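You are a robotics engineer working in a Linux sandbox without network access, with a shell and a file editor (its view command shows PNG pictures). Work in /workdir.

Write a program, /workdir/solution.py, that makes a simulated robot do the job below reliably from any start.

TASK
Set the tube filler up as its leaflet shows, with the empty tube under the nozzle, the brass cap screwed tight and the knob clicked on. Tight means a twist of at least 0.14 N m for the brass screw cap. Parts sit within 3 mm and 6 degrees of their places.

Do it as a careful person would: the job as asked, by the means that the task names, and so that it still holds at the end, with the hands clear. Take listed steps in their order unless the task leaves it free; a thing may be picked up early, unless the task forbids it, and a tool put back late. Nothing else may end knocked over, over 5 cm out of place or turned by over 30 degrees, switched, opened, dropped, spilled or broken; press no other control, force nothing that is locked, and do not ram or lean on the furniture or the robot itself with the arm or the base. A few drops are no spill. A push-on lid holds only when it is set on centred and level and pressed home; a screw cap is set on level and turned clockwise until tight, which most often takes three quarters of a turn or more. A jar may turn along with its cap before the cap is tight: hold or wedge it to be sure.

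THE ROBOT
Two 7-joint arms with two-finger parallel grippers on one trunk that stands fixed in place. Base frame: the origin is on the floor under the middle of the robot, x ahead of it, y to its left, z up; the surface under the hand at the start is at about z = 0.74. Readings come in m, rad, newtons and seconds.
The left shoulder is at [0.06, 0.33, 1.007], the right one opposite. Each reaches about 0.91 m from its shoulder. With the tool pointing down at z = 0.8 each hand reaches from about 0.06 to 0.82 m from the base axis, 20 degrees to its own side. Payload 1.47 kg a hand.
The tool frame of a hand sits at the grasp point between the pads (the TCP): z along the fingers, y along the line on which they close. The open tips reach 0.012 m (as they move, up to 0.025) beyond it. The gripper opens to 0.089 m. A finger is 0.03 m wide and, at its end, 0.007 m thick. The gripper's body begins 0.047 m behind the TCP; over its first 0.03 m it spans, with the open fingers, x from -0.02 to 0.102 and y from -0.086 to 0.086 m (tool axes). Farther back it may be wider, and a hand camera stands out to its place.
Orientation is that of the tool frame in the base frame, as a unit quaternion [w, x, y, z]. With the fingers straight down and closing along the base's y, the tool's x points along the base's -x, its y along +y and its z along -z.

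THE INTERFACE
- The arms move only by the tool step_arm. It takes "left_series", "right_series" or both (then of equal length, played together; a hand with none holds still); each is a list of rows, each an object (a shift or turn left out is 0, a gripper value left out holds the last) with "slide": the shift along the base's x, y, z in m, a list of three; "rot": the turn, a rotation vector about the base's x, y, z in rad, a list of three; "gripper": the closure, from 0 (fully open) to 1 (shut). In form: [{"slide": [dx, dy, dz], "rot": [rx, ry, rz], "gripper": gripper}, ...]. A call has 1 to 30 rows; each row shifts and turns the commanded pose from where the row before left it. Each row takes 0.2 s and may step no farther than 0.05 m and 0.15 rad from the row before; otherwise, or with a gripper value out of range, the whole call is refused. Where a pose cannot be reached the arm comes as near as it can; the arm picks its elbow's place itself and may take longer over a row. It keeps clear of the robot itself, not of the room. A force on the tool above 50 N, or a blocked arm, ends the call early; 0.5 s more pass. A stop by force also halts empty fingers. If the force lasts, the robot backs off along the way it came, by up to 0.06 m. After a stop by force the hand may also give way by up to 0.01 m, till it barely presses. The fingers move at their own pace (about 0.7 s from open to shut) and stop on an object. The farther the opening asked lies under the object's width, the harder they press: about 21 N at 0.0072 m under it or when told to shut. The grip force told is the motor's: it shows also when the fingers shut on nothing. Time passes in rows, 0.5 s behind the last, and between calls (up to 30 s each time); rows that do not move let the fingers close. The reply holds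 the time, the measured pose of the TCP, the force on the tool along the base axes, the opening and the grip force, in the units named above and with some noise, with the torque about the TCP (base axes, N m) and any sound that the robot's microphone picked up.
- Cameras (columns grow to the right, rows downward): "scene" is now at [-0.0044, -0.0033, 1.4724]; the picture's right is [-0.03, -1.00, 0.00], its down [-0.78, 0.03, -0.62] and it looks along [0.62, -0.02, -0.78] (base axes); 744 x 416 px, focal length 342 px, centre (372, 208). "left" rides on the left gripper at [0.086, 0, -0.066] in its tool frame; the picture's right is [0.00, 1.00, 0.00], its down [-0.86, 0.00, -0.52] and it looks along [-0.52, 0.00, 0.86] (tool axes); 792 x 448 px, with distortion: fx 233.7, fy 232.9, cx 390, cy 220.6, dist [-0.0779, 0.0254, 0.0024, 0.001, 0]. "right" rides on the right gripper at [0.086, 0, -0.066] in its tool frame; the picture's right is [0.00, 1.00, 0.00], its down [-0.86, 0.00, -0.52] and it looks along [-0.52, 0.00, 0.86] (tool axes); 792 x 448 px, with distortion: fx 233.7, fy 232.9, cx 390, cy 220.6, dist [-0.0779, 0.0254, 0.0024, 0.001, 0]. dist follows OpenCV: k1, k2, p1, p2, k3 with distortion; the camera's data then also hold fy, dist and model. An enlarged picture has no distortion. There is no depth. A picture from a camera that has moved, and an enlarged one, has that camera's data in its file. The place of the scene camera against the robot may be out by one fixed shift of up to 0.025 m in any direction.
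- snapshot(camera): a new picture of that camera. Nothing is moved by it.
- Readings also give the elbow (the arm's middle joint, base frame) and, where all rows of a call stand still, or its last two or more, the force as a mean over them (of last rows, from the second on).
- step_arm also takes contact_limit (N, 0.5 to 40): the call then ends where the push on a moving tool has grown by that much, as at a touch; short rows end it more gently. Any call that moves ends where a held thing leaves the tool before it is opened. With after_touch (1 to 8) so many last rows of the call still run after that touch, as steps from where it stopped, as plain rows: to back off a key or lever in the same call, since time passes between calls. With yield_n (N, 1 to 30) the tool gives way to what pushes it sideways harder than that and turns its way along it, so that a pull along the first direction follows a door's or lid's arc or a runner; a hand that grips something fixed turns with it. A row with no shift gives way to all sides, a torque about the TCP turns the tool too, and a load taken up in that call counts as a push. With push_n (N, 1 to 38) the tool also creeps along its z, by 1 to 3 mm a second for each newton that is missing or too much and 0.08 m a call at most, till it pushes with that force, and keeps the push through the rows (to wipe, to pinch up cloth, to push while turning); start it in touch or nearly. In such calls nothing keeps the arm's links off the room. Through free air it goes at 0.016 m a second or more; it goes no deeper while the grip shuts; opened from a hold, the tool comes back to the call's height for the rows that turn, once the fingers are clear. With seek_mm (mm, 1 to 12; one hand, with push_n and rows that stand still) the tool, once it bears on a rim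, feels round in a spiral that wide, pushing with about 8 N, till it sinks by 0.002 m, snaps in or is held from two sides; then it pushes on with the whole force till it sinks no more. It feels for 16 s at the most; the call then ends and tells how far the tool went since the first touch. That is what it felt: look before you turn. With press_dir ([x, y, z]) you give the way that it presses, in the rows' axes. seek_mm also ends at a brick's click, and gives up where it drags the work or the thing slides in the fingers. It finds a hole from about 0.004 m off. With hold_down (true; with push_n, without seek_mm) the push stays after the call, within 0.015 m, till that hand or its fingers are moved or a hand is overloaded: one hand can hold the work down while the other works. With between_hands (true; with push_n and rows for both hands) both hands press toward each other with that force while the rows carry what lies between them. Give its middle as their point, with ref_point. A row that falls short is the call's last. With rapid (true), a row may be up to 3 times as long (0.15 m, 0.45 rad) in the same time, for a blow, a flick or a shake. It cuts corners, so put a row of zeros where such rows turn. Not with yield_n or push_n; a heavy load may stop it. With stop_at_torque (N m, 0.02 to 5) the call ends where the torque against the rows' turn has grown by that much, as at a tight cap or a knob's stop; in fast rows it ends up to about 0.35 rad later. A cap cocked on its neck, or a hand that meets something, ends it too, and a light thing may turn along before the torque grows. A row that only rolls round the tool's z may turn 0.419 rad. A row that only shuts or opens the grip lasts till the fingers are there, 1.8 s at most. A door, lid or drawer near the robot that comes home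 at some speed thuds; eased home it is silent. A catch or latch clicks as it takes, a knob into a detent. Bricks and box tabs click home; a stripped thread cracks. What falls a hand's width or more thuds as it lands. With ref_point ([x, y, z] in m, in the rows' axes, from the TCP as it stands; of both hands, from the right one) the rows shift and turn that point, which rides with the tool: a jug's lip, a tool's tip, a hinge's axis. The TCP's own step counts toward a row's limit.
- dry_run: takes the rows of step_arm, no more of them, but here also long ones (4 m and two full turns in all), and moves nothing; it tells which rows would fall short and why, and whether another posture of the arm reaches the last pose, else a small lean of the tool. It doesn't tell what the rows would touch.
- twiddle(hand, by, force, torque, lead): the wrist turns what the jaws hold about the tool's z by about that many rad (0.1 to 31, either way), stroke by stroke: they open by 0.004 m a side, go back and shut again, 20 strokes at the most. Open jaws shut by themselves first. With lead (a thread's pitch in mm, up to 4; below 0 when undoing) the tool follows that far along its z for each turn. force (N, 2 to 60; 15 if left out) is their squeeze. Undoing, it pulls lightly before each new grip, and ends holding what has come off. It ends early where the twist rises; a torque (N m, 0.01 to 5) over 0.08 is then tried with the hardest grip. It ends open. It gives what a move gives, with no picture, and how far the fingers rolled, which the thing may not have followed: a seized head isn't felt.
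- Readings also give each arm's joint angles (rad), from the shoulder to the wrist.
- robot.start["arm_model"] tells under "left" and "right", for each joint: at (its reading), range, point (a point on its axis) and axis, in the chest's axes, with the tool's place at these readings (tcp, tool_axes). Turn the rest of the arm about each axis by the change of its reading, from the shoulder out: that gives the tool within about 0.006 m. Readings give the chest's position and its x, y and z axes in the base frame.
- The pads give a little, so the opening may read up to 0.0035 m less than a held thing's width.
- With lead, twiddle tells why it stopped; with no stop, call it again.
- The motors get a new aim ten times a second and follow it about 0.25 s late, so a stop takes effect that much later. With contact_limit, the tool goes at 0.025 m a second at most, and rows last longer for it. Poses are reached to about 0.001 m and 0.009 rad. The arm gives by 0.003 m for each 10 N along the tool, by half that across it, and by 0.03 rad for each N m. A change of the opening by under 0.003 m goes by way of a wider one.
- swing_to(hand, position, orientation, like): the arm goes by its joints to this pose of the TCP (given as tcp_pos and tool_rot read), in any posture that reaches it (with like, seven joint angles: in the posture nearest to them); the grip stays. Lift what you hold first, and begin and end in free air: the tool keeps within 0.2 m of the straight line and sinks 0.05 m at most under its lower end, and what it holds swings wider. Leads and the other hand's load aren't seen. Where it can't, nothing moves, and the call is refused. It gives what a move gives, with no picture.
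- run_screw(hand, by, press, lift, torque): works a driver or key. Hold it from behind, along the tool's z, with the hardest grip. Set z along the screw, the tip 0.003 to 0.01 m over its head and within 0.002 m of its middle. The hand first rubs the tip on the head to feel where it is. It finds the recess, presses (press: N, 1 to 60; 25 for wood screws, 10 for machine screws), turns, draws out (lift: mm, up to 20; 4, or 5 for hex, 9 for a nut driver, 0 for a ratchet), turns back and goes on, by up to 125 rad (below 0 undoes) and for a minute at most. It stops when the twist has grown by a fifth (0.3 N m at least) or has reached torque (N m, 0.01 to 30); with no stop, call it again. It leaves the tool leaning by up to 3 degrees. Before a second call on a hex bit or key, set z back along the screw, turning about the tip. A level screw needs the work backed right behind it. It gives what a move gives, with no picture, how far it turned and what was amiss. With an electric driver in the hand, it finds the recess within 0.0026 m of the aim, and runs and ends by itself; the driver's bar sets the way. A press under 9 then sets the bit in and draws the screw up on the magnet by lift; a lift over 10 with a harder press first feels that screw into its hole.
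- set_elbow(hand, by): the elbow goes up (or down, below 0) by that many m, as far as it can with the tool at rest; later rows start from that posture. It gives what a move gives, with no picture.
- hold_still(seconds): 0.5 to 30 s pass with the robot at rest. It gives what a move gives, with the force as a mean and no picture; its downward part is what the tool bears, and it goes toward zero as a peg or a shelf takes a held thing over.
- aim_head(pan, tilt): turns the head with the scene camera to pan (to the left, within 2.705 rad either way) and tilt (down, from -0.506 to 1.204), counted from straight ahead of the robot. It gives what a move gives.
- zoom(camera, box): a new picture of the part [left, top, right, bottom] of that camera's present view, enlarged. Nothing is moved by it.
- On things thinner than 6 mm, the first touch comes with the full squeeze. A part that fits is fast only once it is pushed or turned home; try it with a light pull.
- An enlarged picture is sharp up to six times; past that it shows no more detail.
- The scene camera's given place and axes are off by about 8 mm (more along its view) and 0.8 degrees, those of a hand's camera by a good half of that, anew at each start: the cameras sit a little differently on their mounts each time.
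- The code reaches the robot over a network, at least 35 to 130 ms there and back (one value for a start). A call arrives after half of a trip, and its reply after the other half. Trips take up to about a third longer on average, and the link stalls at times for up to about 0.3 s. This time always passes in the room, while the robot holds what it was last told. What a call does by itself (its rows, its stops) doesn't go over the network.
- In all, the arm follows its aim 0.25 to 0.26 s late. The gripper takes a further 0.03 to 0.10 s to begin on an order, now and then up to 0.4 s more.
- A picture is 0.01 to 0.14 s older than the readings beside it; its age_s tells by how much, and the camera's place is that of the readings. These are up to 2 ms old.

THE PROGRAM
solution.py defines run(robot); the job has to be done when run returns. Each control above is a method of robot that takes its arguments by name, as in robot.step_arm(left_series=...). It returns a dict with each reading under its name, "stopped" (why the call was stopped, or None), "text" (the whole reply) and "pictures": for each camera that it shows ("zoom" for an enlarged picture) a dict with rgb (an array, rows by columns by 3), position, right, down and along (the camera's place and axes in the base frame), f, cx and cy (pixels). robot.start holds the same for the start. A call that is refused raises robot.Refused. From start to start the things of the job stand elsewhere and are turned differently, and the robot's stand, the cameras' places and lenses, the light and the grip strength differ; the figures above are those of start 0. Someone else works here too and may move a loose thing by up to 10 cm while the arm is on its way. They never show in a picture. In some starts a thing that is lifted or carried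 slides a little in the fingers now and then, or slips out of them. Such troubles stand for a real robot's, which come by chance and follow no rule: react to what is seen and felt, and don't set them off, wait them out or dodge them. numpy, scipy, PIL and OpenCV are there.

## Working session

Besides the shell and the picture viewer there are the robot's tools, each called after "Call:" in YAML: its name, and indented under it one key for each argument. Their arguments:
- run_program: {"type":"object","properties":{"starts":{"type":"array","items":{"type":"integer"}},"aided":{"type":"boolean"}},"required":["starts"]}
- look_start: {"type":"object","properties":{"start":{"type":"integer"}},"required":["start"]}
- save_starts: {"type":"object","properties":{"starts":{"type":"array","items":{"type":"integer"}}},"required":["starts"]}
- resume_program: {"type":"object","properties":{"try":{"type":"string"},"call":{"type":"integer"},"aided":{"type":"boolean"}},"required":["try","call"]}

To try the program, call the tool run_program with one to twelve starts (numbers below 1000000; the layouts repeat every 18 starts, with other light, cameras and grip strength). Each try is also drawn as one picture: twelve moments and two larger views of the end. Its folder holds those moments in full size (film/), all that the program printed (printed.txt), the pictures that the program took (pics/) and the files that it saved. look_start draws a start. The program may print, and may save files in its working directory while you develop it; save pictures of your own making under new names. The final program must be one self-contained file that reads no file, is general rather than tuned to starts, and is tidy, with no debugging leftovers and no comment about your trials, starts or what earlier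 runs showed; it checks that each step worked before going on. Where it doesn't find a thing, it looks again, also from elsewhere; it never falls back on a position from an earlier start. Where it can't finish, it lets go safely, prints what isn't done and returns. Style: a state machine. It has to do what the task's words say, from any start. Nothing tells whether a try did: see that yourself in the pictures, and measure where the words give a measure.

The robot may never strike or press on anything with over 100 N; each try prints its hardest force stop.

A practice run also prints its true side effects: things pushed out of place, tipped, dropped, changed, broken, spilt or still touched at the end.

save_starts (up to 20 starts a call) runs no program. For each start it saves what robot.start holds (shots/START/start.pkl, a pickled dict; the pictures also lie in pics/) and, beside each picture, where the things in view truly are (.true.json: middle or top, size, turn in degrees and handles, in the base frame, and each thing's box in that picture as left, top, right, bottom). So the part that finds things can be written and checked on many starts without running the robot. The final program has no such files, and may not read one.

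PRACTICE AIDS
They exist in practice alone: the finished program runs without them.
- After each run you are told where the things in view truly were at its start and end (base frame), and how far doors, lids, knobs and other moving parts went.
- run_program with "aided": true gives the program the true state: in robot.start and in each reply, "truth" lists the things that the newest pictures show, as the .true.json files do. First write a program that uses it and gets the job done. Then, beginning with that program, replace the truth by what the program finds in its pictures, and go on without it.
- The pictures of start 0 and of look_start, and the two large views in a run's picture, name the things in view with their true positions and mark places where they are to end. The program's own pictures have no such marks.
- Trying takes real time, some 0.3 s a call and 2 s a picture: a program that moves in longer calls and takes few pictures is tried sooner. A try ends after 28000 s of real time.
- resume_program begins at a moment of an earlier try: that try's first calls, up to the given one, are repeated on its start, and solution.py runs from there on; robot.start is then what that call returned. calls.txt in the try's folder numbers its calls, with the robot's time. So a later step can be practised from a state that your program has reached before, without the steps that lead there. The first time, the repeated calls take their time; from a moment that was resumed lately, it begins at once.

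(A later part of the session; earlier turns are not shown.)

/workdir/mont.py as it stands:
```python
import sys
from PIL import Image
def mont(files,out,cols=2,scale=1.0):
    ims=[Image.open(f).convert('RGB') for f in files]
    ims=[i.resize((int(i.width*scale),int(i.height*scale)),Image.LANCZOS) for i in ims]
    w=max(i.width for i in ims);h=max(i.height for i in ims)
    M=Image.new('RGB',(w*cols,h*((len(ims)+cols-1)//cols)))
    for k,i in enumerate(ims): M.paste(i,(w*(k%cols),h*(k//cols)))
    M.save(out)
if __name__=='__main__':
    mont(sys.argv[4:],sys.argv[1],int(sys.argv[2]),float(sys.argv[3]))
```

```bash
cd /workdir && grep -v '^      #' runs/014_start1/log.txt | cut -c1-230 | sed -n '/examine piston/,/accept piston/p' | head -60; echo; sed -n '/== insert piston/,/TROUBLE/p' runs/014_start1/log.txt | grep '^      #' | cut -c1-250 | head -40
```

```text
== examine piston #269 t=562.6 cpu=90
   recognise v45 0.74 [785.47 -64.68 739.55] tilt 0.0 az -0 believed [784.08 -65.12 739.55] tilt 0.0 az 0
== take piston #274 t=577.8 cpu=94
   reached piston right kind () lean 0.30 yaw -2.62 merit 8.5 [785.7  -64.51 739.55] tilt 0.0 az -0 0.74 held [-20.69  -0.    86.94]
== carry piston #282 t=591.4 cpu=95
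   sight v47 0.65 held [-19.94   0.12  85.87] pose [633.5  -48.69 939.64] tilt 0.6 az 0 stack [ 0.07 -0.18 -0.  ]
== insert piston #287 t=598.0 cpu=95
   sight v48 0.54 held [-10.7    0.29  87.57] pose [642.36 -45.68 872.79] tilt 6.5 az -153 stack [-0.31 -0.38 -0.  ]
   lower False height 2.5 [8.2  4.44]
   sight v49 0.58 held [-7.81  0.31 85.38] pose [643.47 -44.01 875.29] tilt 6.3 az -153 stack [-0.38  0.27 -0.  ]
   lower False height 5.0 [9.32 6.11]
   sight v50 0.56 held [-20.63  -0.05  94.91] pose [623.91 -54.06 924.43] tilt 0.3 az 0 stack [-0.82 -0.22 -0.  ]
   lower False height -7.1 [ 1.34 -0.  ]
   lower False height -7.8 [1.26 1.22]
   sight v51 0.58 held [-18.94  -0.06  91.43] pose [632.16 -49.42 931.3 ] tilt 1.8 az 1 stack [ 0.21  0.36 -0.  ]
   lower False height -4.3 [0.68 0.73]
   lower False height -5.2 [1.9  0.79]
   sight v52 0.6 held [-18.04   0.12  89.08] pose [631.62 -47.7  928.63] tilt 1.8 az 1 stack [ 0.07  0.62 -0.  ]
!! TROUBLE the piston does not go into its place
== recover piston #328 t=707.7 cpu=99
== put_aside piston #328 t=707.7 cpu=99
   sight v53 0.75 held [-16.79   0.06  86.11] pose [ 459.75 -181.    772.79] tilt 1.5 az 60 stack [0. 0. 0.]
== examine piston #336 t=722.7 cpu=100
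   recognise v54 0.85 [ 460.29 -178.83  739.55] tilt 0.0 az -0 believed [ 459.85 -178.66  739.37] tilt 0.1 az 60
== take piston #341 t=730.8 cpu=105
   reached piston right kind ('right', np.float64(0.0), np.float64(0.013000000000000001), 0, 0) lean 0.00 yaw 2.09 merit 26.8 [ 459.79 -178.4   739.55] tilt 0.0 az -0 0.8 held [ 0.    0.   82.06]
== carry piston #353 t=758.8 cpu=105
   sight v56 0.69 held [ 1.73  0.09 80.42] pose [635.65 -52.66 939.38] tilt 0.2 az 0 stack [0.06 0.87 0.  ]
== insert piston #358 t=766.4 cpu=106
   lower True height 1.0 [ 0.37 -0.2 ]
== release piston #365 t=777.1 cpu=106
   placed v57 True 0.62 [0.4  1.   0.32] tilt 0.0
== accept piston #369 t=781.5 cpu=106

      #288 600.1 step_arm r n5  [ 628.   -53.1 1013.8] F [0.6, -0.3, -1.3] gap 0.0121 20.6 q [ 0.4  1.6 -0.1  0.9  0. ] 
      #289 600.8 step_arm r n1  [ 627.7  -53.5 1014.9] F [0.0, 0.2, -0.3] gap 0.0121 20.1 q [ 0.4  1.6 -0.1  0.9  0. ] 
      #290 601.6 step_arm r n1  [ 629.   -53.4 1014.6] F [0.1, 0.1, -0.5] gap 0.0121 20.4 q [ 0.4  1.6 -0.1  0.9  0. ] 
      #291 602.6 step_arm r n1  [ 629.   -53.9 1015. ] F [-0.7, -0.5, -1.1] gap 0.0121 20.1 q [ 0.4  1.6 -0.1  0.9  0. ] 
      #292 604.9 step_arm r n9 {'contact_limit': 5} [628.1 -53.1 989. ] F [1.0, -0.3, -0.9] gap 0.0121 20.3 q [ 0.4  1.7 -0.1  0.9  0. ] 
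      #293 607.3 step_arm r n9 {'contact_limit': 5} [628.4 -54.3 964.1] F [0.1, -0.3, -0.5] gap 0.0121 20.4 q [ 0.4  1.7 -0.2  0.8  0. ] 
      #294 608.9 step_arm r n6 {'contact_limit': 5} [628.2 -53.3 959.5] F [0.0, -0.2, 0.8] gap 0.0121 20.3 q [ 0.4  1.7 -0.2  0.8  0. ] ['stopped in row 5 (right hand): the force on the tool changed by as much as was asked; the ']
      #295 610.5 step_arm r n5 {'contact_limit': 7} [628.6 -53.2 959.6] F [0.8, -0.8, 0.4] gap 0.0121 20.5 q [ 0.4  1.7 -0.2  0.8  0. ] ['stopped in row 5 (right hand): the force on the tool changed by as much as was asked; the ']
      #298 630.5 step_arm r n10 {'push_n': 8, 'seek_mm': 2} [627.3 -53.  958.9] F [1.2, -2.1, 7.0] gap 0.0121 21.0 q [ 0.4  1.7 -0.2  0.8  0.1] ['the right tool went since the first touch: [-0.0008, 0.0001, -0.0004]']
      #299 631.9 step_arm r n5 {'contact_limit': 5} [628.4 -51.6 959.3] F [0.2, -0.4, 0.2] gap 0.0121 20.8 q [ 0.4  1.7 -0.2  0.8  0. ] ['stopped in row 4 (right hand): the force on the tool changed by as much as was asked; the ']
      #302 637.6 step_arm r n18 {'contact_limit': 15} [ 626.8  -52.5 1021.6] F [-0.4, 0.5, -0.9] gap 0.0121 20.3 q [ 0.4  1.4 -0.2  1.2  0. ] 
      #305 640.9 step_arm r n5  [ 637.1  -49.7 1023.9] F [-0.2, -0.2, -1.0] gap 0.0121 20.5 q [ 0.4  1.4 -0.2  1.2  0. ] 
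      #306 641.6 step_arm r n1  [ 635.9  -50.1 1023.2] F [-0.1, -0.3, -0.7] gap 0.0121 21.0 q [ 0.4  1.4 -0.2  1.2  0. ] 
      #307 642.4 step_arm r n1  [ 636.2  -48.9 1024. ] F [1.0, 0.0, -1.0] gap 0.0121 21.0 q [ 0.4  1.4 -0.2  1.2  0. ] 
      #308 643.1 step_arm r n1  [ 636.1  -48.8 1023.6] F [0.3, 0.0, -0.8] gap 0.0121 20.7 q [ 0.4  1.4 -0.2  1.2  0. ] 
      #309 645.5 step_arm r n9 {'contact_limit': 5} [635.3 -49.7 998.2] F [-0.5, -0.9, -1.2] gap 0.0121 20.1 q [ 0.4  1.4 -0.2  1.1  0. ] 
      #310 647.9 step_arm r n9 {'contact_limit': 5} [635.1 -49.2 972.6] F [-0.6, -0.7, -1.2] gap 0.0121 20.7 q [ 0.4  1.5 -0.2  1.   0. ] 
      #311 649.7 step_arm r n6 {'contact_limit': 5} [636.8 -49.1 960.2] F [-1.5, -1.8, 1.1] gap 0.0121 20.3 q [ 0.4  1.5 -0.2  1.   0. ] 
      #312 666.8 step_arm r n10 {'push_n': 8, 'seek_mm': 3} [638.6 -47.1 959.7] F [-2.0, -3.9, 7.5] gap 0.0121 20.6 q [ 0.3  1.5 -0.2  1.   0. ] ['the right tool went since the first touch: [0.0016, 0.0021, -0.0005]']
      #313 667.6 step_arm r n1 {'contact_limit': 5} [636.9 -48.6 959.5] F [0.7, -1.8, 6.8] gap 0.0121 20.5 q [ 0.3  1.5 -0.2  1.   0. ] 
      #314 672.4 step_arm r n21 {'contact_limit': 15} [ 635.4  -48.1 1024.7] F [0.3, 0.2, -1.3] gap 0.0121 21.0 q [ 0.4  1.3 -0.2  1.2  0. ] 
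      #317 675.0 step_arm r n2  [ 634.9  -49.3 1020.2] F [0.5, -0.1, -1.2] gap 0.0121 20.4 q [ 0.4  1.4 -0.1  1.1  0. ] 
      #318 675.8 step_arm r n1  [ 635.1  -50.1 1019.8] F [0.0, -0.2, -1.2] gap 0.0121 20.3 q [ 0.4  1.4 -0.1  1.1  0. ] 
      #319 676.6 step_arm r n1  [ 635.3  -49.5 1020.4] F [0.0, -0.1, 0.0] gap 0.0121 20.7 q [ 0.4  1.4 -0.1  1.1  0. ] 
      #320 677.4 step_arm r n1  [ 635.3  -49.3 1019.6] F [-0.3, 0.4, -1.6] gap 0.0121 20.4 q [ 0.4  1.4 -0.1  1.1  0. ] 
      #321 679.7 step_arm r n9 {'contact_limit': 5} [634.2 -51.  995.2] F [-0.1, 0.4, -1.7] gap 0.0121 20.9 q [ 0.3  1.5 -0.2  1.1  0. ] 
      #322 682.1 step_arm r n9 {'contact_limit': 5} [635.2 -50.2 969.7] F [-0.3, -1.0, -0.9] gap 0.0121 20.3 q [ 0.3  1.5 -0.2  1.   0. ] 
      #323 684.1 step_arm r n6 {'contact_limit': 5} [635.5 -49.7 959.3] F [-0.2, -0.5, -0.1] gap 0.0121 20.5 q [ 0.3  1.5 -0.2  1.   0. ] ['stopped in row 6 (right hand): the force on the tool changed by as much as was asked; the ']
      #324 701.3 step_arm r n10 {'push_n': 8, 'seek_mm': 4} [636.3 -49.7 958.3] F [-0.5, -2.9, 6.9] gap 0.0121 20.8 q [ 0.3  1.5 -0.2  1.   0. ] ['the right tool went since the first touch: [0.0005, 0.0002, -0.0008]']
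      #325 702.0 step_arm r n1 {'contact_limit': 5} [635.8 -49.2 958.4] F [0.0, -1.8, 9.2] gap 0.0121 21.5 q [ 0.3  1.6 -0.2  1.   0. ] 
      #326 706.6 step_arm r n20 {'contact_limit': 15} [ 633.4  -47.5 1019.5] F [0.1, 0.9, -1.0] gap 0.0121 20.5 q [ 0.3  1.4 -0.1  1.2  0. ] 
      #359 768.5 step_arm r n5  [ 633.4  -46.1 1007.8] F [-0.1, -0.8, -0.6] gap 0.012 24.5 q [ 0.4  1.  -0.2  1.5  1.6] 
      #360 769.2 step_arm r n1  [ 632.2  -48.2 1007.6] F [0.5, -0.6, -0.2] gap 0.012 24.4 q [ 0.4  1.1 -0.2  1.5  1.6] 
      #361 770.0 step_arm r n1  [ 633.2  -48.1 1005.7] F [-0.4, 0.6, -1.1] gap 0.012 23.7 q [ 0.4  1.1 -0.2  1.5  1.6] 
      #362 770.8 step_arm r n1  [ 633.3  -48.1 1008.1] F [-0.6, 0.3, -1.2] gap 0.012 24.1 q [ 0.4  1.1 -0.2  1.5  1.6] 
      #363 773.1 step_arm r n9 {'contact_limit': 5} [633.  -47.4 983.3] F [-0.5, 0.8, -1.4] gap 0.012 24.1 q [ 0.4  1.1 -0.2  1.4  1.6] 
      #364 775.5 step_arm r n9 {'contact_limit': 5} [633.2 -49.1 957.2] F [0.2, 0.8, -1.0] gap 0.012 24.5 q [ 0.4  1.2 -0.2  1.3  1.6] 
      #365 777.1 step_arm r n6 {'contact_limit': 5} [633.5 -47.8 951.7] F [0.5, -0.8, 0.3] gap 0.012 24.0 q [ 0.4  1.2 -0.2  1.3  1.6] ['stopped in row 5 (right hand): the force on the tool changed by as much as was asked; the ']
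      #366 778.1 step_arm r n1  [633.  -47.9 951.6] F [0.2, 0.2, 0.6] gap 0.0241 0.0 q [ 0.4  1.2 -0.2  1.3  1.6] 
      #367 780.5 step_arm r n9  [ 632.6  -47.6 1020.8] F [1.1, -0.2, -0.2] gap 0.0241 0.0 q [ 0.4  1.  -0.2  1.5  1.6] 
```

```bash
cd /workdir/runs/014_start1 && python3 ../../mont.py /tmp/m.png 2 1.0 v047*.jpg v048*.jpg v050*.jpg v051*.jpg
```

```text
(no output)
```

View /tmp/m.png

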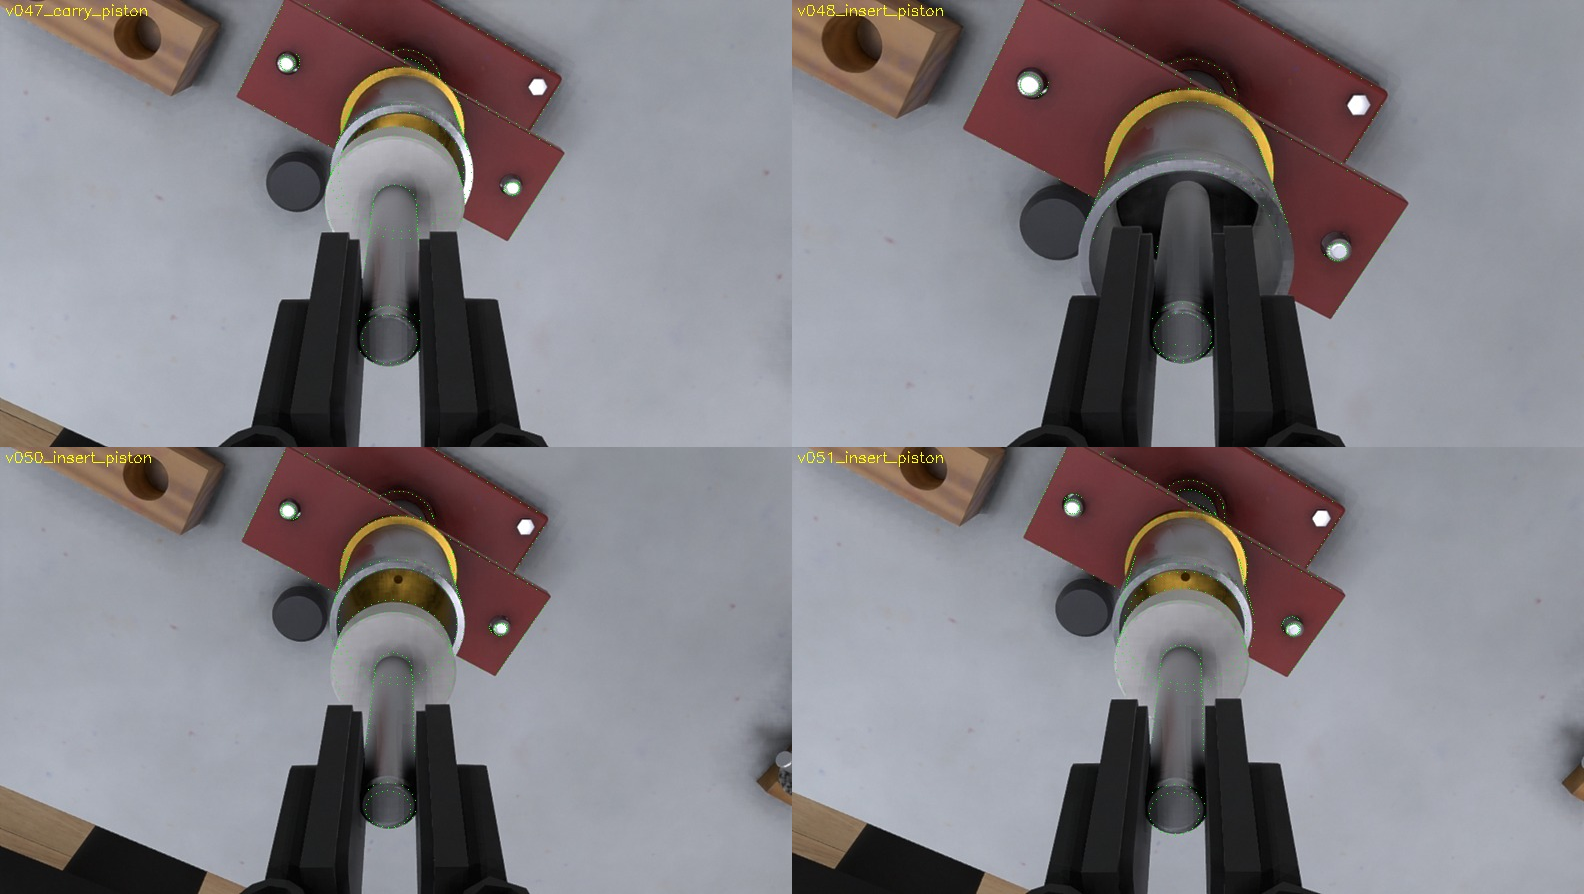

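```bash
cd /workdir && grep -v '^      #' runs/014_start7/log.txt | cut -c1-200 | sed -n '3,200p' | grep -v '^== \(choose\|survey\|accept\|recover\|put_aside\)' | head -90
```

```text
== calibrate None #6 t=8.0 cpu=13
   calibrated left [  534.75     1.7    740.62 -3139.73] [ 2.45  2.03  9.53 -4.87  1.59  3.98]
   calibrated right [ 533.92    0.16  739.56 3137.05] [ 0.44 -1.08  8.71 -2.98  4.03 11.97]
   locate {'rack': [488.0, 171.0, 740.0, 0.8], 'socket': [413.0, 115.0, 740.0, 0.91], 'tube': [488.0, 203.0, 744.0, 0.21], 'yoke': [583.0, 179.0, 752.0, 0.83], 'nozzle': [625.0, 30.0, 740.0, 0.78], 'b
== examine tube socket #43 t=97.4 cpu=28
   recognise v11 0.88 [413.19 113.78 740.09] tilt 0.0 az -0 believed [413.31 115.18 740.09] tilt 0.0 az 0
== take tube socket #49 t=118.8 cpu=30
!! TROUBLE the tube socket is not between the fingers
   locate {'socket': [394.0, 206.0, 740.0, 0.89]}
== examine tube socket #58 t=137.7 cpu=30
   recognise v14 0.85 [394.5  204.17 740.09] tilt 0.0 az -0 believed [394.47 206.02 740.09] tilt 0.0 az 0
== take tube socket #64 t=151.9 cpu=31
   reached tube socket right kind () lean 0.00 yaw 2.88 merit 14.4 [394.54 203.89 740.09] tilt 0.0 az -0 0.77 held [ 0.   0.  42.7]
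== carry tube socket #72 t=165.6 cpu=31
   sight v16 0.8 held [-0.14  0.13 42.49] pose [534.15   0.14 774.51] tilt 0.1 az -45 stack [-0.59 -0.76 -0.  ]
== insert tube socket #77 t=173.7 cpu=32
   lower True height -0.3 [-0.46  0.04]
== release tube socket #82 t=179.7 cpu=32
   placed v17 True 0.57 [-1.01 -0.54 -0.58] tilt 0.3
== examine empty tube #91 t=194.4 cpu=32
   recognise v19 0.72 [485.61 200.51 744.09] tilt 0.0 az -0 believed [488.31 203.44 744.09] tilt 0.0 az 0
== take empty tube #96 t=205.4 cpu=34
   reached empty tube left kind () lean 0.00 yaw -2.10 merit 15.0 [487.37 202.6  744.09] tilt 0.0 az -0 0.38 held [ 0.    0.   73.92]
== carry empty tube #105 t=220.0 cpu=34
   sight v21 0.56 held [-0.23 -1.52 69.78] pose [532.19  -0.14 816.71] tilt 0.6 az -30 stack [-0.34  1.32 -0.  ]
== insert empty tube #110 t=231.9 cpu=35
   sight v22 0.5 held [-1.28 -2.02 70.06] pose [532.69   2.22 763.04] tilt 0.2 az -30 stack [-0.08  1.53 -0.  ]
   lower False height 4.0 [-1.31 -0.03]
   lower True height -2.6 [-1.76 -0.81]
== release empty tube #121 t=261.4 cpu=35
   placed v23 True 0.39 [-0.27  1.36  0.58] tilt 0.1
== examine yoke #129 t=278.9 cpu=36
   recognise v25 0.82 [585.47 177.79 757.45] tilt 0.0 az 0 believed [582.96 179.08 752.09] tilt 0.0 az -0
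== take yoke #134 t=288.4 cpu=36
   reached yoke left kind () lean 0.00 yaw 1.58 merit 14.7 [585.49 177.5  757.45] tilt 0.0 az 0 0.8 held [ 0.    0.   17.12]
== carry yoke #143 t=302.7 cpu=36
   sight v27 0.75 held [ 0.83 -1.05 15.9 ] pose [536.29   0.17 877.01] tilt 0.3 az -0 stack [ 0.25 -0.94 -0.  ]
== insert yoke #148 t=308.8 cpu=37
   sight v28 0.72 held [ 0.68 -1.43 16.31] pose [534.67  -0.18 853.6 ] tilt 0.8 az 0 stack [ 0.06 -0.76  0.  ]
   lower False height 5.5 [ 0.08 -0.16]
   sight v29 0.73 held [-0.43 -1.6  12.6 ] pose [535.48  -1.49 853.28] tilt 1.0 az -0 stack [ 0.16 -0.97 -0.  ]
   lower False height 5.2 [ 0.9  -1.47]
   sight v30 0.76 held [-0.27 -1.47 12.79] pose [535.26  -0.67 872.11] tilt 0.1 az -1 stack [ 0.19 -0.73 -0.  ]
   sight v31 0.75 held [-0.27 -1.46 12.68] pose [535.05   0.12 853.93] tilt 0.7 az 0 stack [ 0.21 -0.81 -0.  ]
   lower False height 5.8 [ 0.53 -0.08]
   sight v32 0.68 held [-0.39 -1.49 10.53] pose [536.12  -1.28 853.06] tilt 0.8 az 1 stack [ 0.15 -0.76 -0.  ]
   lower False height 5.0 [ 1.59 -1.48]
   sight v33 0.77 held [-0.38 -1.41 10.49] pose [535.72  -0.61 873.51] tilt 0.3 az -0 stack [ 0.22 -0.73 -0.  ]
   sight v34 0.73 held [-0.2  -1.45 10.41] pose [535.17  -0.05 853.49] tilt 0.7 az -0 stack [ 0.16 -0.65 -0.  ]
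   lower False height 5.4 [ 0.62 -0.25]
   sight v35 0.7 held [-0.36 -1.52  8.13] pose [535.57  -1.41 853.35] tilt 0.8 az -1 stack [ 0.15 -1.01 -0.  ]
   lower False height 5.3 [ 1.01 -1.61]
   sight v36 0.75 held [-0.33 -1.45  8.12] pose [534.77  -0.07 872.18] tilt 0.3 az -0 stack [ 0.18 -0.79 -0.  ]
!! TROUBLE the yoke does not go into its place
!! TROUBLE there is no spot to rest the yoke
!! TROUBLE there is no spot to rest the yoke
!! TROUBLE there is no spot to rest the yoke
!! TROUBLE there is no spot to rest the yoke
!! TROUBLE there is no spot to rest the yoke
!! TROUBLE there is no spot to rest the yoke
!! TROUBLE there is no spot to rest the yoke
== examine yoke #203 t=413.3 cpu=40
   recognise v38 0.49 [530.46   1.4  852.04] tilt 5.0 az 1 believed [535.17  -0.34 853.78] tilt 0.2 az 0
== take yoke #208 t=423.9 cpu=43
   reached yoke right kind ('right', np.float64(-0.06), np.float64(0.01), 0, -1.5707963267948966) lean 0.07 yaw -1.56 merit 22.5 [531.89   2.06 852.04] tilt 5.0 az 1 0.25 held [ 0.22 -0.   17.11]
== carry yoke #217 t=442.5 cpu=43
   sight v40 0.52 held [-0.69  0.17 20.27] pose [534.66   0.03 873.49] tilt 1.4 az -0 stack [ 0.34 -0.31 -0.  ]
== insert yoke #220 t=444.4 cpu=43
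   lower True height 0.5 [-0.48  0.33]
== release yoke #225 t=450.7 cpu=43
   placed v41 True 0.74 [-0.05 -0.77 -1.09] tilt 0.1
== examine brass nozzle #233 t=464.1 cpu=43
   recognise v43 0.83 [626.51  31.09 746.23] tilt 0.0 az -0 believed [625.05  30.1  740.09] tilt 0.0 az 0
== take brass nozzle #238 t=478.8 cpu=48
   reached brass nozzle left kind () lean 0.00 yaw -2.88 merit 14.1 [626.65  31.18 746.23] tilt 0.0 az -0 0.81 held [ 0.    0.   41.56]
== carry brass nozzle #247 t=493.1 cpu=48
   sight v45 0.79 held [-0.26 -1.38 42.25] pose [533.62   1.76 871.36] tilt 0.6 az 75 stack [-0.33  0.   -0.  ]
== insert brass nozzle #252 t=500.5 cpu=48
   sight v46 0.77 held [-0.57 -1.51 41.97] pose [533.43   0.43 836.73] tilt 0.8 az 75 stack [-0.4  -0.12  0.  ]
   lower False height 6.6 [-0.58 -0.5 ]
   sight v47 0.77 held [-0.81 -1.61 41.26] pose [532.23   1.93 836.75] tilt 1.0 az 75 stack [-0.92  0.02 -0.  ]
   lower False height 6.7 [-1.78  1.  ]
   sight v48 0.79 held [-0.91 -1.6  41.54] pose [534.5    1.38 867.25] tilt 0.1 az 75 stack [-0.87 -0.01 -0.  ]
   sight v49 0.76 held [-1.19 -1.61 41.18] pose [533.9    0.07 844.61] tilt 1.4 az 75 stack [0.28 0.02 0.  ]
   lower False height 14.5 [ 0.43 -0.85]
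   sight v50 0.77 held [-1.2  -1.62 41.07] pose [531.93   1.27 836.41] tilt 0.7 az 75 stack [-0.45  0.01 -0.  ]
   lower False height 6.3 [-1.54  0.35]
   sight v51 0.79 held [-1.46 -1.62 41.4 ] pose [533.38   1.05 867.97] tilt 0.1 az 75 stack [-0.09  0.   -0.  ]
   sight v52 0.78 held [-1.41 -1.65 41.11] pose [533.78   0.38 843.96] tilt 0.5 az 75 stack [ 0.26 -0.11  0.  ]
   lower False height 13.9 [-0.47 -0.56]
```

```bash
cd /workdir/runs/014_start7 && ls v00*.jpg && python3 ../../mont.py /tmp/m.png 3 0.8 v001*.jpg v002*.jpg v003*.jpg v004*.jpg v005*.jpg v006*.jpg v007*.jpg v008*.jpg v025*.jpg; grep -h calibrated ../01[34]*/log.txt
```

```text
v000_find_base_.jpg
v001_calibrate_.jpg
v002_calibrate_.jpg
v003_calibrate_.jpg
v004_calibrate_.jpg
v005_calibrate_.jpg
v006_calibrate_.jpg
v007_calibrate_.jpg
v008_calibrate_.jpg
v009_calibrate_socket.jpg
   calibrated left [533.97  50.24 740.14  -6.24] [2.36 0.95 1.18 2.1  3.36 4.65]
   calibrated right [533.98  50.16 739.27  -4.54] [-1.04  0.19 -2.32  4.01  9.57  4.92]
   calibrated left [583.82 100.44 740.63  -6.25] [ 2.97 -3.66  2.6  -5.11 -4.94  5.26]
   calibrated right [583.92 100.28 739.17   0.98] [ 2.73 -4.07 -6.23  5.16 -0.14 -1.02]
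   calibrated left [ 634.16  -49.84  739.19 3133.79] [ 2.18  1.7  -3.15 -3.42  5.2   2.17]
   calibrated right [  634.01   -50.07   739.91 -3135.86] [ 2.21 -3.71 -3.98  3.28  0.64  1.87]
   calibrated left [ 583.82    0.24  740.2  3141.19] [-2.54 -3.08  0.39  2.38 -2.95 -3.19]
   calibrated right [ 583.95    0.17  739.06 3131.26] [-1.42 -4.71  5.62 -5.41 -3.18  5.07]
   calibrated left [ 534.02    0.18  739.07 3132.76] [ 1.59 -6.87  3.77  5.61 -9.6   1.56]
   calibrated right [ 533.84    0.16  739.89 3145.57] [-1.6   0.13  1.52  8.18 -3.01  4.79]
   calibrated left [533.83   0.02 739.87  -1.  ] [ 0.75 -0.58  0.13 -1.51  9.59  7.71]
   calibrated right [533.85  -0.   739.13  -0.29] [ 1.41 -3.27 -5.11 -0.14  8.51  3.38]
   calibrated left [  583.9    -49.7    739.79 -3135.31] [ 1.75  1.85  6.14  2.76 -0.65  3.77]
   calibrated right [  583.81   -49.72   740.35 -3143.58] [-1.77 -2.33  2.06 -4.31  9.42  7.72]
   calibrated left [  534.75     1.7    740.62 -3139.73] [ 2.45  2.03  9.53 -4.87  1.59  3.98]
   calibrated right [ 533.92    0.16  739.56 3137.05] [ 0.44 -1.08  8.71 -2.98  4.03 11.97]
   calibrated left [ 584.75  -49.55  735.13 3139.82] [ 0.13  0.16 -3.02  1.07  0.77  1.24]
   calibrated right [  583.95   -49.84   740.26 -3139.31] [ 5.16 -2.18  2.17 -2.89 -0.26  0.75]
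   calibrated left [ 533.87  -49.92  739.04 3129.99] [ 2.71 -3.58  7.93  4.14 -2.98 16.36]
   calibrated right [  534.     -49.93   738.36 -3136.  ] [-2.96  0.8  -9.62  0.72  5.17 -5.4 ]
```

View /tmp/m.png

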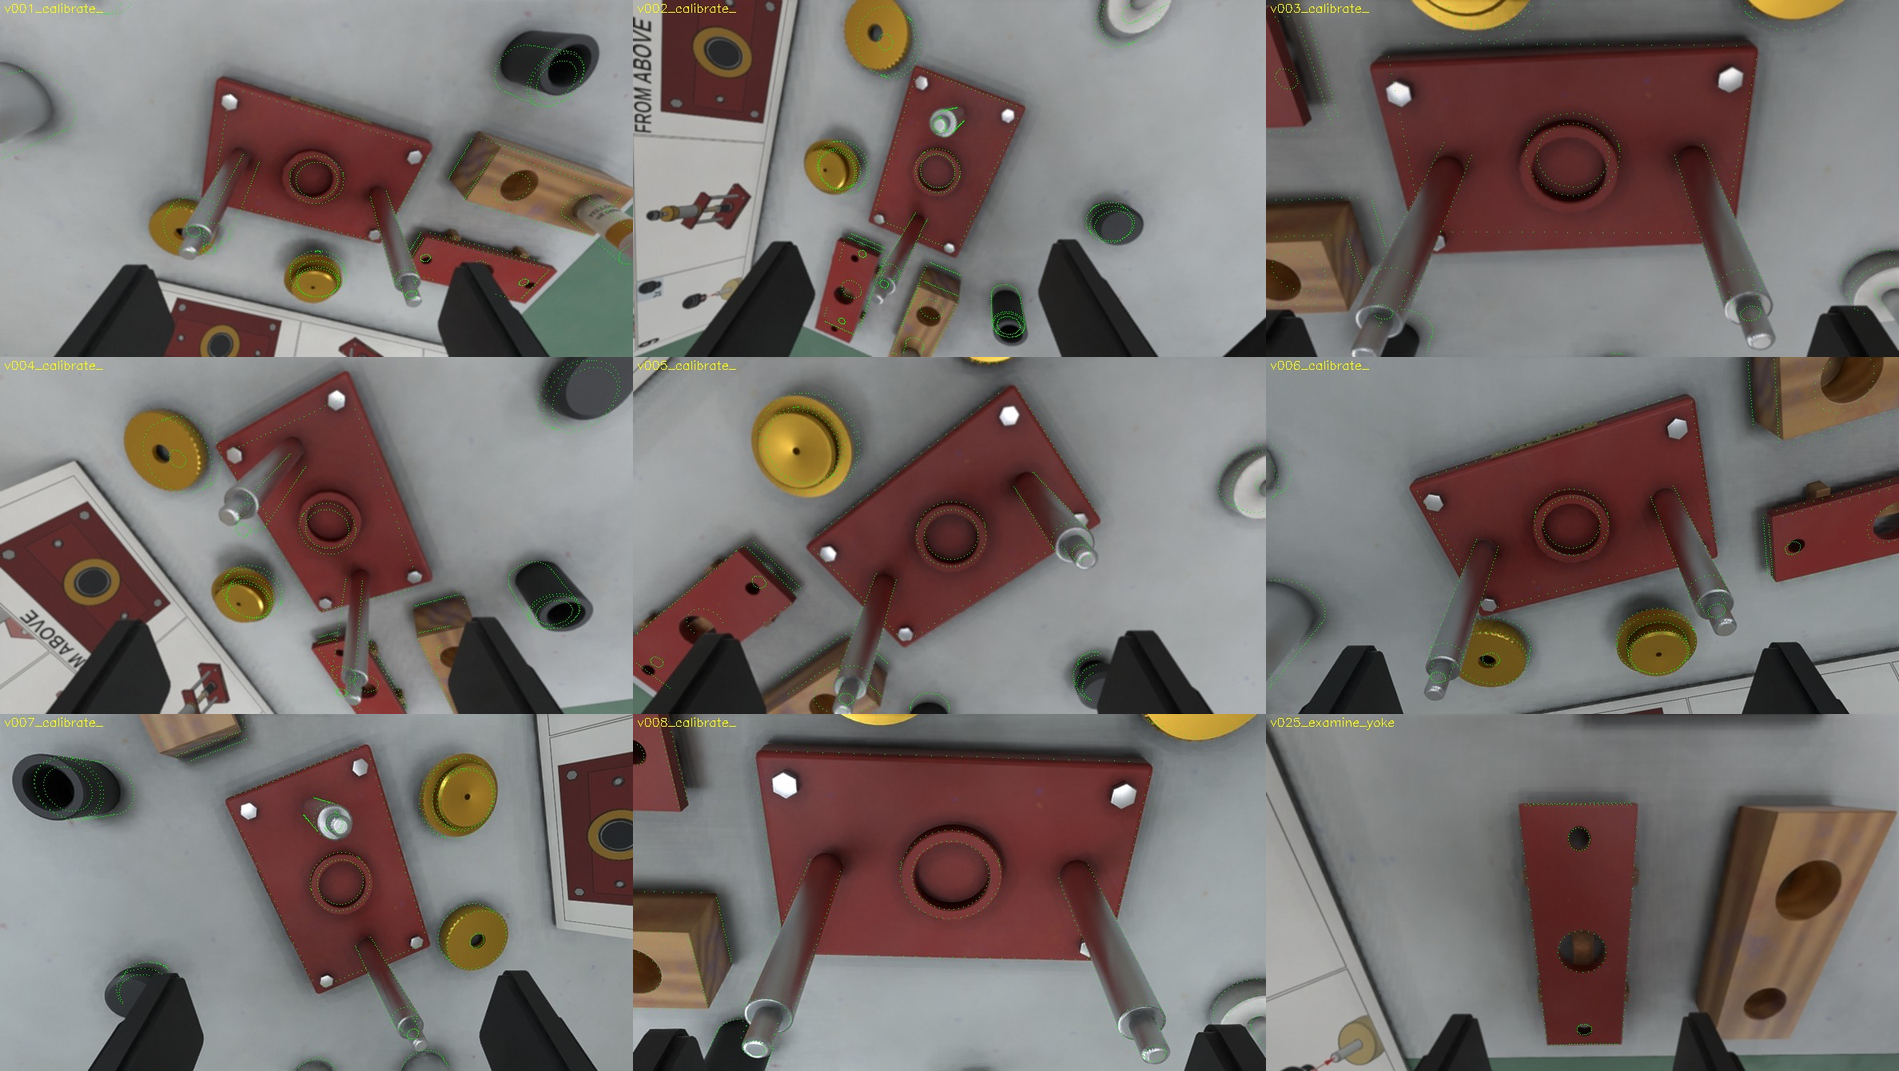

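```bash
cd /workdir && for s in 8; do grep -v '^      #' runs/014_start$s/log.txt | cut -c1-170 | grep -v '^== \(choose\|survey\|accept\|recover\|put_aside\|carry\|take\|insert\|release\)' | sed -n '6,60p'; done; grep twiddle runs/014_start8/log.txt | cut -c1-250 | head -8
```

```text
   locate {'rack': [539.0, 120.0, 738.0, 0.8], 'socket': [699.0, 240.0, 738.0, 0.86], 'tube': [540.0, 152.0, 742.0, 0.19], 'yoke': [633.0, 127.0, 750.0, 0.83], 'nozzle': 
== examine tube socket #37 t=86.9 cpu=28
   recognise v9 0.77 [699.15 242.97 734.85] tilt 0.0 az 0 believed [698.81 239.66 737.69] tilt 0.0 az 0
   reached tube socket left kind () lean 0.00 yaw 1.57 merit 14.4 [699.14 242.51 734.85] tilt 0.0 az 0 0.72 held [ 0.   0.  42.7]
   sight v11 0.65 held [-0.44  0.4  42.27] pose [583.72 -48.32 774.43] tilt 0.4 az -15 stack [-0.36 -0.12 -0.  ]
   lower True height -0.6 [0.22 0.26]
   placed v12 True 0.55 [-0.52  0.3  -1.65] tilt 0.1
== examine empty tube #68 t=147.9 cpu=29
   recognise v14 0.56 [538.84 151.27 737.69] tilt 0.0 az 0 believed [539.51 151.5  741.69] tilt 0.0 az -0
   reached empty tube left kind () lean 0.00 yaw -2.09 merit 14.9 [538.17 150.04 737.69] tilt 0.0 az 0 0.74 held [ 0.    0.   73.92]
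   sight v16 0.66 held [ 0.12  0.12 74.96] pose [584.02 -49.05 807.04] tilt 1.4 az -1 stack [-0.1  -0.37 -0.  ]
   sight v17 0.52 held [-50.09   0.29  46.24] pose [559.81 -93.12 799.61] tilt 48.2 az 60 stack [ 0.23 -0.76 -0.  ]
   lower False height 42.9 [-24.44 -43.05]
   sight v18 0.86 held [-40.1    0.42  58.77] pose [579.23 -60.9  757.26] tilt 17.9 az 60 stack [0. 0. 0.]
   lower True height 0.6 [ -5.02 -10.83]
   placed v19 True 0.85 [ 0.53 -0.27  0.11] tilt 0.5
== examine yoke #111 t=218.0 cpu=33
   recognise v21 0.81 [633.51 129.57 746.04] tilt 0.0 az -0 believed [632.75 127.4  749.69] tilt 0.0 az 0
   reached yoke left kind () lean 0.00 yaw 1.57 merit 14.5 [633.38 129.41 746.04] tilt 0.0 az -0 0.78 held [ 0.    0.   17.12]
   sight v23 0.8 held [-0.03  0.48 17.2 ] pose [583.28 -50.67 875.1 ] tilt 0.5 az -0 stack [-0.48 -0.1  -0.  ]
   lower True height -3.4 [0.35 0.42]
   placed v24 True 0.76 [-0.31  0.01 -2.49] tilt 0.3
== examine brass nozzle #142 t=269.5 cpu=35
   recognise v26 0.92 [ 378.36 -106.52  734.61] tilt 0.0 az 0 believed [ 379.29 -105.33  737.69] tilt 0.0 az 0
   reached brass nozzle left kind () lean 0.00 yaw 0.79 merit 14.7 [ 378.3  -106.36  734.61] tilt 0.0 az 0 0.7 held [ 0.    0.   41.56]
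   sight v28 0.78 held [-0.06  0.48 40.21] pose [583.02 -50.61 870.09] tilt 0.2 az 45 stack [-0.73 -0.07 -0.  ]
   lower True height -2.3 [-0.21  0.24]
   placed v29 True 0.82 [-0.48  0.38 -2.3 ] tilt 0.1
== examine steel barrel #173 t=327.2 cpu=40
   recognise v31 0.61 [ 660.76 -284.39  741.27] tilt 0.0 az 0 believed [ 657.9  -283.56  737.69] tilt 0.0 az 0
   reached steel barrel right kind () lean 0.00 yaw -1.83 merit 14.5 [ 661.09 -282.89  741.27] tilt 0.0 az 0 0.59 held [ 0.   0.  47.4]
   sight v33 0.68 held [-1.36 -0.05 48.45] pose [583.55 -51.42 884.55] tilt 0.5 az 15 stack [ 0.14 -0.01 -0.  ]
   sight v34 0.59 held [-1.55 -0.1  48.4 ] pose [584.75 -49.67 862.79] tilt 0.5 az 15 stack [ 0.04  0.07 -0.  ]
   lower False height 3.1 [0.26 0.03]
   lower True height 0.8 [0.6  0.57]
   placed v35 True 0.37 [0.91 1.45 0.69] tilt 1.9
== examine piston #209 t=396.1 cpu=42
   recognise v37 0.74 [688.05 -85.08 737.69] tilt 0.0 az 0 believed [685.12 -86.27 737.69] tilt 0.0 az 0
   reached piston right kind () lean 0.00 yaw 2.09 merit 14.4 [687.69 -84.91 737.69] tilt 0.0 az 0 0.51 held [ 0.    0.   82.06]
   sight v39 0.7 held [ 1.13  0.07 78.67] pose [585.78 -51.08 939.83] tilt 0.6 az 0 stack [0.29 0.41 0.  ]
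   sight v40 0.48 held [15.79  0.48 75.07] pose [591.18 -62.01 875.48] tilt 6.7 az 119 stack [ 0.23  0.53 -0.  ]
   lower False height 7.1 [  6.54 -12.72]
   sight v41 0.42 held [15.88  0.54 74.83] pose [590.82 -59.94 875.27] tilt 6.6 az 122 stack [ 0.15  0.58 -0.  ]
   lower False height 6.9 [  6.18 -10.66]
   sight v42 0.63 held [ 5.57 -0.01 79.13] pose [580.89 -40.45 930.96] tilt 0.4 az -0 stack [-0.28  1.33  0.  ]
   sight v43 0.34 held [15.48 -0.01 78.78] pose [589.86 -56.68 870.49] tilt 6.0 az 121 stack [-0.03  1.27  0.  ]
   lower False height 2.1 [ 5.79 -8.32]
   lower True height 1.1 [ 5.08 -5.87]
   placed v44 True 0.59 [0.81 2.02 0.41] tilt 0.1
== examine brass screw cap #262 t=510.7 cpu=49
   recognise v46 0.76 [432.45  -2.9  735.35] tilt 0.0 az 0 believed [432.95  -2.69 737.69] tilt 0.0 az 0
   reached brass screw cap left kind ('left', np.float64(0.0), np.float64(0.002), 0, 0) lean 0.00 yaw 1.05 merit 16.5 [432.27  -2.83 735.35] tilt 0.0 az 0 0.73 held [ 0. 
   sight v48 0.56 held [ 0.54  0.37 27.77] pose [584.18 -49.38 966.63] tilt 0.3 az 15 stack [ 0.34  0.09 -0.  ]
   sight v49 0.7 held [-1.06  0.3  27.71] pose [585.62 -49.51 936.99] tilt 12.1 az -105 stack [ 0.42 -0.1  -0.  ]
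   lower False height 20.6 [0.92 0.1 ]
      #374 768.4 twiddle r n0 {'by': 5.0} [584.  -49.8 939.7] F [0.2, 0.1, 0.1] gap 0.0702 0.1 q [ 0.2  1.5 -0.1  1.2  0.6] ['fingers rolled: 4.992', 'strokes: 3']
      #375 787.5 twiddle r n0 {'by': 5.0} [583.8 -49.7 938.3] F [-0.5, 1.2, 0.1] gap 0.0703 0.0 q [-0.1  1.5  0.1  1.2  2.3] ['fingers rolled: 4.992', 'strokes: 3']
      #376 810.8 twiddle r n0 {'by': 5.0} [584.  -49.4 938.1] F [0.2, 0.5, -0.1] gap 0.0703 0.1 q [ 0.1  1.5 -0.   1.2  0.9] ['fingers rolled: 2.374', 'strokes: 3', 'stopped: the twist at the wrist rose to the torque asked for']
      #377 821.9 twiddle r n0 {'by': 5.0} [584.  -49.2 938.2] F [0.2, 0.2, 0.0] gap 0.0702 0.0 q [ 0.1  1.5 -0.   1.2  0.9] ['fingers rolled: 0.035', 'strokes: 2', 'stopped: the twist at the wrist rose to the torque asked for']
      #380 833.5 twiddle r n0 {'by': -2.0} [584.2 -49.1 939.1] F [-0.3, -0.5, -0.6] gap 0.0702 0.1 q [ 0.4  1.5 -0.2  1.2 -1. ] ['fingers rolled: -2.007', 'strokes: 2']
      #408 910.3 twiddle r n0 {'by': 5.0} [584.  -48.9 937.1] F [-0.4, -0.1, -0.1] gap 0.0705 0.1 q [ 0.4  1.5 -0.2  1.2 -0.2] ['fingers rolled: 1.99', 'strokes: 3', 'stopped: the twist at the wrist rose to the torque asked for']
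      #409 921.7 twiddle r n0 {'by': 5.0} [584.  -48.8 937.1] F [0.4, -0.9, 0.7] gap 0.0705 0.1 q [ 0.3  1.5 -0.2  1.2 -0.1] ['fingers rolled: 0.035', 'strokes: 2', 'stopped: the twist at the wrist rose to the torque asked for']
      #412 933.3 twiddle r n0 {'by': -2.0} [584.1 -48.8 937.8] F [-1.1, -0.3, -0.2] gap 0.0705 0.1 q [ 0.7  1.5 -0.3  1.2 -2. ] ['fingers rolled: -2.007', 'strokes: 2']
```

```bash
cd /workdir && grep -v '^      #' runs/014_start5/log.txt | cut -c1-190 | grep -B6 -A24 -m1 TROUBLE | grep -v '^== \(choose\|survey\|accept\|recover\)'; echo -----; grep -v '^      #' runs/014_start2/log.txt | cut -c1-190 | sed -n '/examine empty/,/accept yoke/p' | grep -v '^== \(choose\|survey\|accept\|recover\)'
```

```text
== examine piston #190 t=355.5 cpu=38
   recognise v34 0.77 [ 368.22 -120.31  739.5 ] tilt 0.0 az -0 believed [ 366.81 -121.47  739.5 ] tilt 0.0 az 0
== take piston #195 t=365.7 cpu=40
   reached piston right kind () lean 0.00 yaw 2.36 merit 15.2 [ 368.12 -120.44  739.5 ] tilt 0.0 az -0 0.74 held [ 0.    0.   82.06]
== carry piston #203 t=376.5 cpu=40
!! TROUBLE there is no clear way for the right hand
== put_aside piston #203 t=376.5 cpu=41
!! TROUBLE there is no clear way for the right hand
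== put_aside piston #203 t=376.5 cpu=43
!! TROUBLE there is no clear way for the right hand
== put_aside piston #203 t=376.5 cpu=45
!! TROUBLE there is no clear way for the right hand
== put_aside piston #203 t=376.5 cpu=47
!! TROUBLE there is no clear way for the right hand
== put_aside piston #203 t=376.5 cpu=49
!! TROUBLE there is no clear way for the right hand
== put_aside piston #203 t=376.5 cpu=51
!! TROUBLE there is no clear way for the right hand
== put_aside piston #203 t=376.5 cpu=53
!! TROUBLE there is no clear way for the right hand
-----
== examine empty tube #69 t=147.5 cpu=32
   recognise v14 0.71 [544.01 251.74 753.7 ] tilt 32.9 az -97 believed [536.29 204.87 743.63] tilt 0.0 az 1
== take empty tube #74 t=157.4 cpu=53
!! TROUBLE the empty tube is not between the fingers
== examine empty tube #84 t=195.6 cpu=53
   recognise v17 0.67 [539.   202.59 743.63] tilt 0.0 az 180 believed [544.01 251.74 753.7 ] tilt 32.9 az -97
== take empty tube #90 t=224.6 cpu=74
   reached empty tube left kind ('left', np.float64(-0.0), np.float64(0.013000000000000001), 0, 0) lean 0.00 yaw -2.09 merit 26.6 [538.23 200.79 743.63] tilt 0.0 az 180 0.67 held [ 0.   -0. 
== carry empty tube #101 t=244.6 cpu=74
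   sight v19 0.41 held [-0.72 -0.13 74.55] pose [584.45   1.16 810.45] tilt 1.0 az 179 stack [-0.03 -0.07  0.  ]
== insert empty tube #106 t=252.3 cpu=74
   lower True height -0.5 [ 0.16 -0.39]
== release empty tube #112 t=261.2 cpu=74
   placed v20 True 0.81 [ 0.47  0.09 -0.29] tilt 0.2
== examine yoke #121 t=278.7 cpu=74
   recognise v22 0.8 [633.66 178.83 751.63] tilt 0.0 az 0 believed [635.59 181.48 751.63] tilt 0.0 az -0
== take yoke #126 t=288.9 cpu=75
   reached yoke left kind () lean 0.00 yaw 1.57 merit 14.5 [633.79 178.64 751.63] tilt 0.0 az 0 0.84 held [ 0.    0.   17.12]
!! TROUBLE the yoke slipped out of the left hand
== look_for yoke #138 t=310.4 cpu=75
   spot v25 True ('[644.31 184.1  739.63] tilt 0.0 az 0', 0.6588490523640183)
== examine yoke #139 t=310.4 cpu=79
   recognise v26 0.45 [635.03 178.4  739.63] tilt 0.0 az 0 believed [644.31 184.1  739.63] tilt 0.0 az 0
== take yoke #145 t=327.7 cpu=80
!! TROUBLE the yoke is not between the fingers
== examine yoke #157 t=353.4 cpu=81
   recognise v29 0.47 [638.51 179.   741.29] tilt 4.7 az -0 believed [635.03 178.4  739.63] tilt 0.0 az 0
!! TROUBLE there is no way to grasp the yoke
== examine yoke #169 t=383.1 cpu=83
   recognise v31 0.54 [637.63 178.89 742.33] tilt 6.6 az 173 believed [638.51 179.   741.29] tilt 4.7 az -0
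!! TROUBLE there is no way to grasp the yoke
== examine yoke #179 t=411.1 cpu=85
   recognise v33 0.56 [637.56 178.59 742.26] tilt 7.7 az 172 believed [637.63 178.89 742.33] tilt 6.6 az 173
!! TROUBLE there is no way to grasp the yoke
== examine yoke #190 t=439.9 cpu=87
   recognise v35 0.53 [637.22 178.77 742.53] tilt 9.1 az 175 believed [637.56 178.59 742.26] tilt 7.7 az 172
!! TROUBLE there is no way to grasp the yoke
== examine yoke #200 t=467.9 cpu=89
   recognise v37 0.62 [636.35 179.03 744.05] tilt 8.2 az -171 believed [637.22 178.77 742.53] tilt 9.1 az 175
== take yoke #205 t=480.4 cpu=91
!! TROUBLE the yoke is not between the fingers
== examine yoke #219 t=514.7 cpu=91
   recognise v40 0.6 [634.99 179.05 745.46] tilt 6.0 az -157 believed [636.35 179.03 744.05] tilt 8.2 az -171
== take yoke #225 t=527.8 cpu=93
   reached yoke left kind () lean 0.10 yaw -1.56 merit 12.9 [634.14 178.04 745.46] tilt 6.0 az -156 0.37 held [ 0.09  0.   24.72]
== carry yoke #235 t=545.6 cpu=93
   sight v42 0.75 held [-0.09  0.07 19.15] pose [584.94   0.34 880.36] tilt 3.2 az -1 stack [-0.02  0.11  0.  ]
== insert yoke #241 t=552.9 cpu=94
   lower True height -0.1 [-0.04 -0.67]
== release yoke #246 t=559.4 cpu=94
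   placed v43 True 0.77 [-0.07 -0.62  0.16] tilt 0.1
```

```bash
cd /workdir/runs && python3 ../mont.py /tmp/m.png 3 0.8 014_start2/v014*.jpg 014_start2/v025*.jpg 014_start2/v026*.jpg 014_start2/v033*.jpg 014_start8/v017*.jpg 014_start8/v049*.jpg 014_start7/v019*.jpg 014_start1/v025*.jpg $(ls 014_start8/v05[23]*.jpg | head -1); sed -n '/== take yoke #126/,/TROUBLE/p' 014_start2/log.txt | cut -c1-260
```

```text
== take yoke #126 t=288.9 cpu=75
      #127 292.5 step_arm l n13 {'contact_limit': 4} [632.9 179.6 795.5] F [-0.4, 0.8, -0.6] gap 0.0661 0.1 q [ 0.4  1.7 -0.3  0.9 -1.1] 
      #128 294.9 step_arm l n9 {'contact_limit': 4} [633.5 178.2 768.4] F [-0.1, -0.2, 0.5] gap 0.0661 0.0 q [ 0.4  1.7 -0.3  0.8 -1.1] 
   reached yoke left kind () lean 0.00 yaw 1.57 merit 14.5 [633.79 178.64 751.63] tilt 0.0 az 0 0.84 held [ 0.    0.   17.12]
      #131 297.2 step_arm l n1  [633.6 178.3 768.6] F [0.3, 0.5, -0.3] gap 0.048 24.1 q [ 0.4  1.7 -0.3  0.8 -1.1] 
      #133 301.4 step_arm l n13 {'contact_limit': 15} [633.6 177.7 809.1] F [0.2, -0.3, -0.4] gap 0.0391 0.1 q [ 0.4  1.7 -0.3  0.9 -1.1] 
!! TROUBLE the yoke slipped out of the left hand
```

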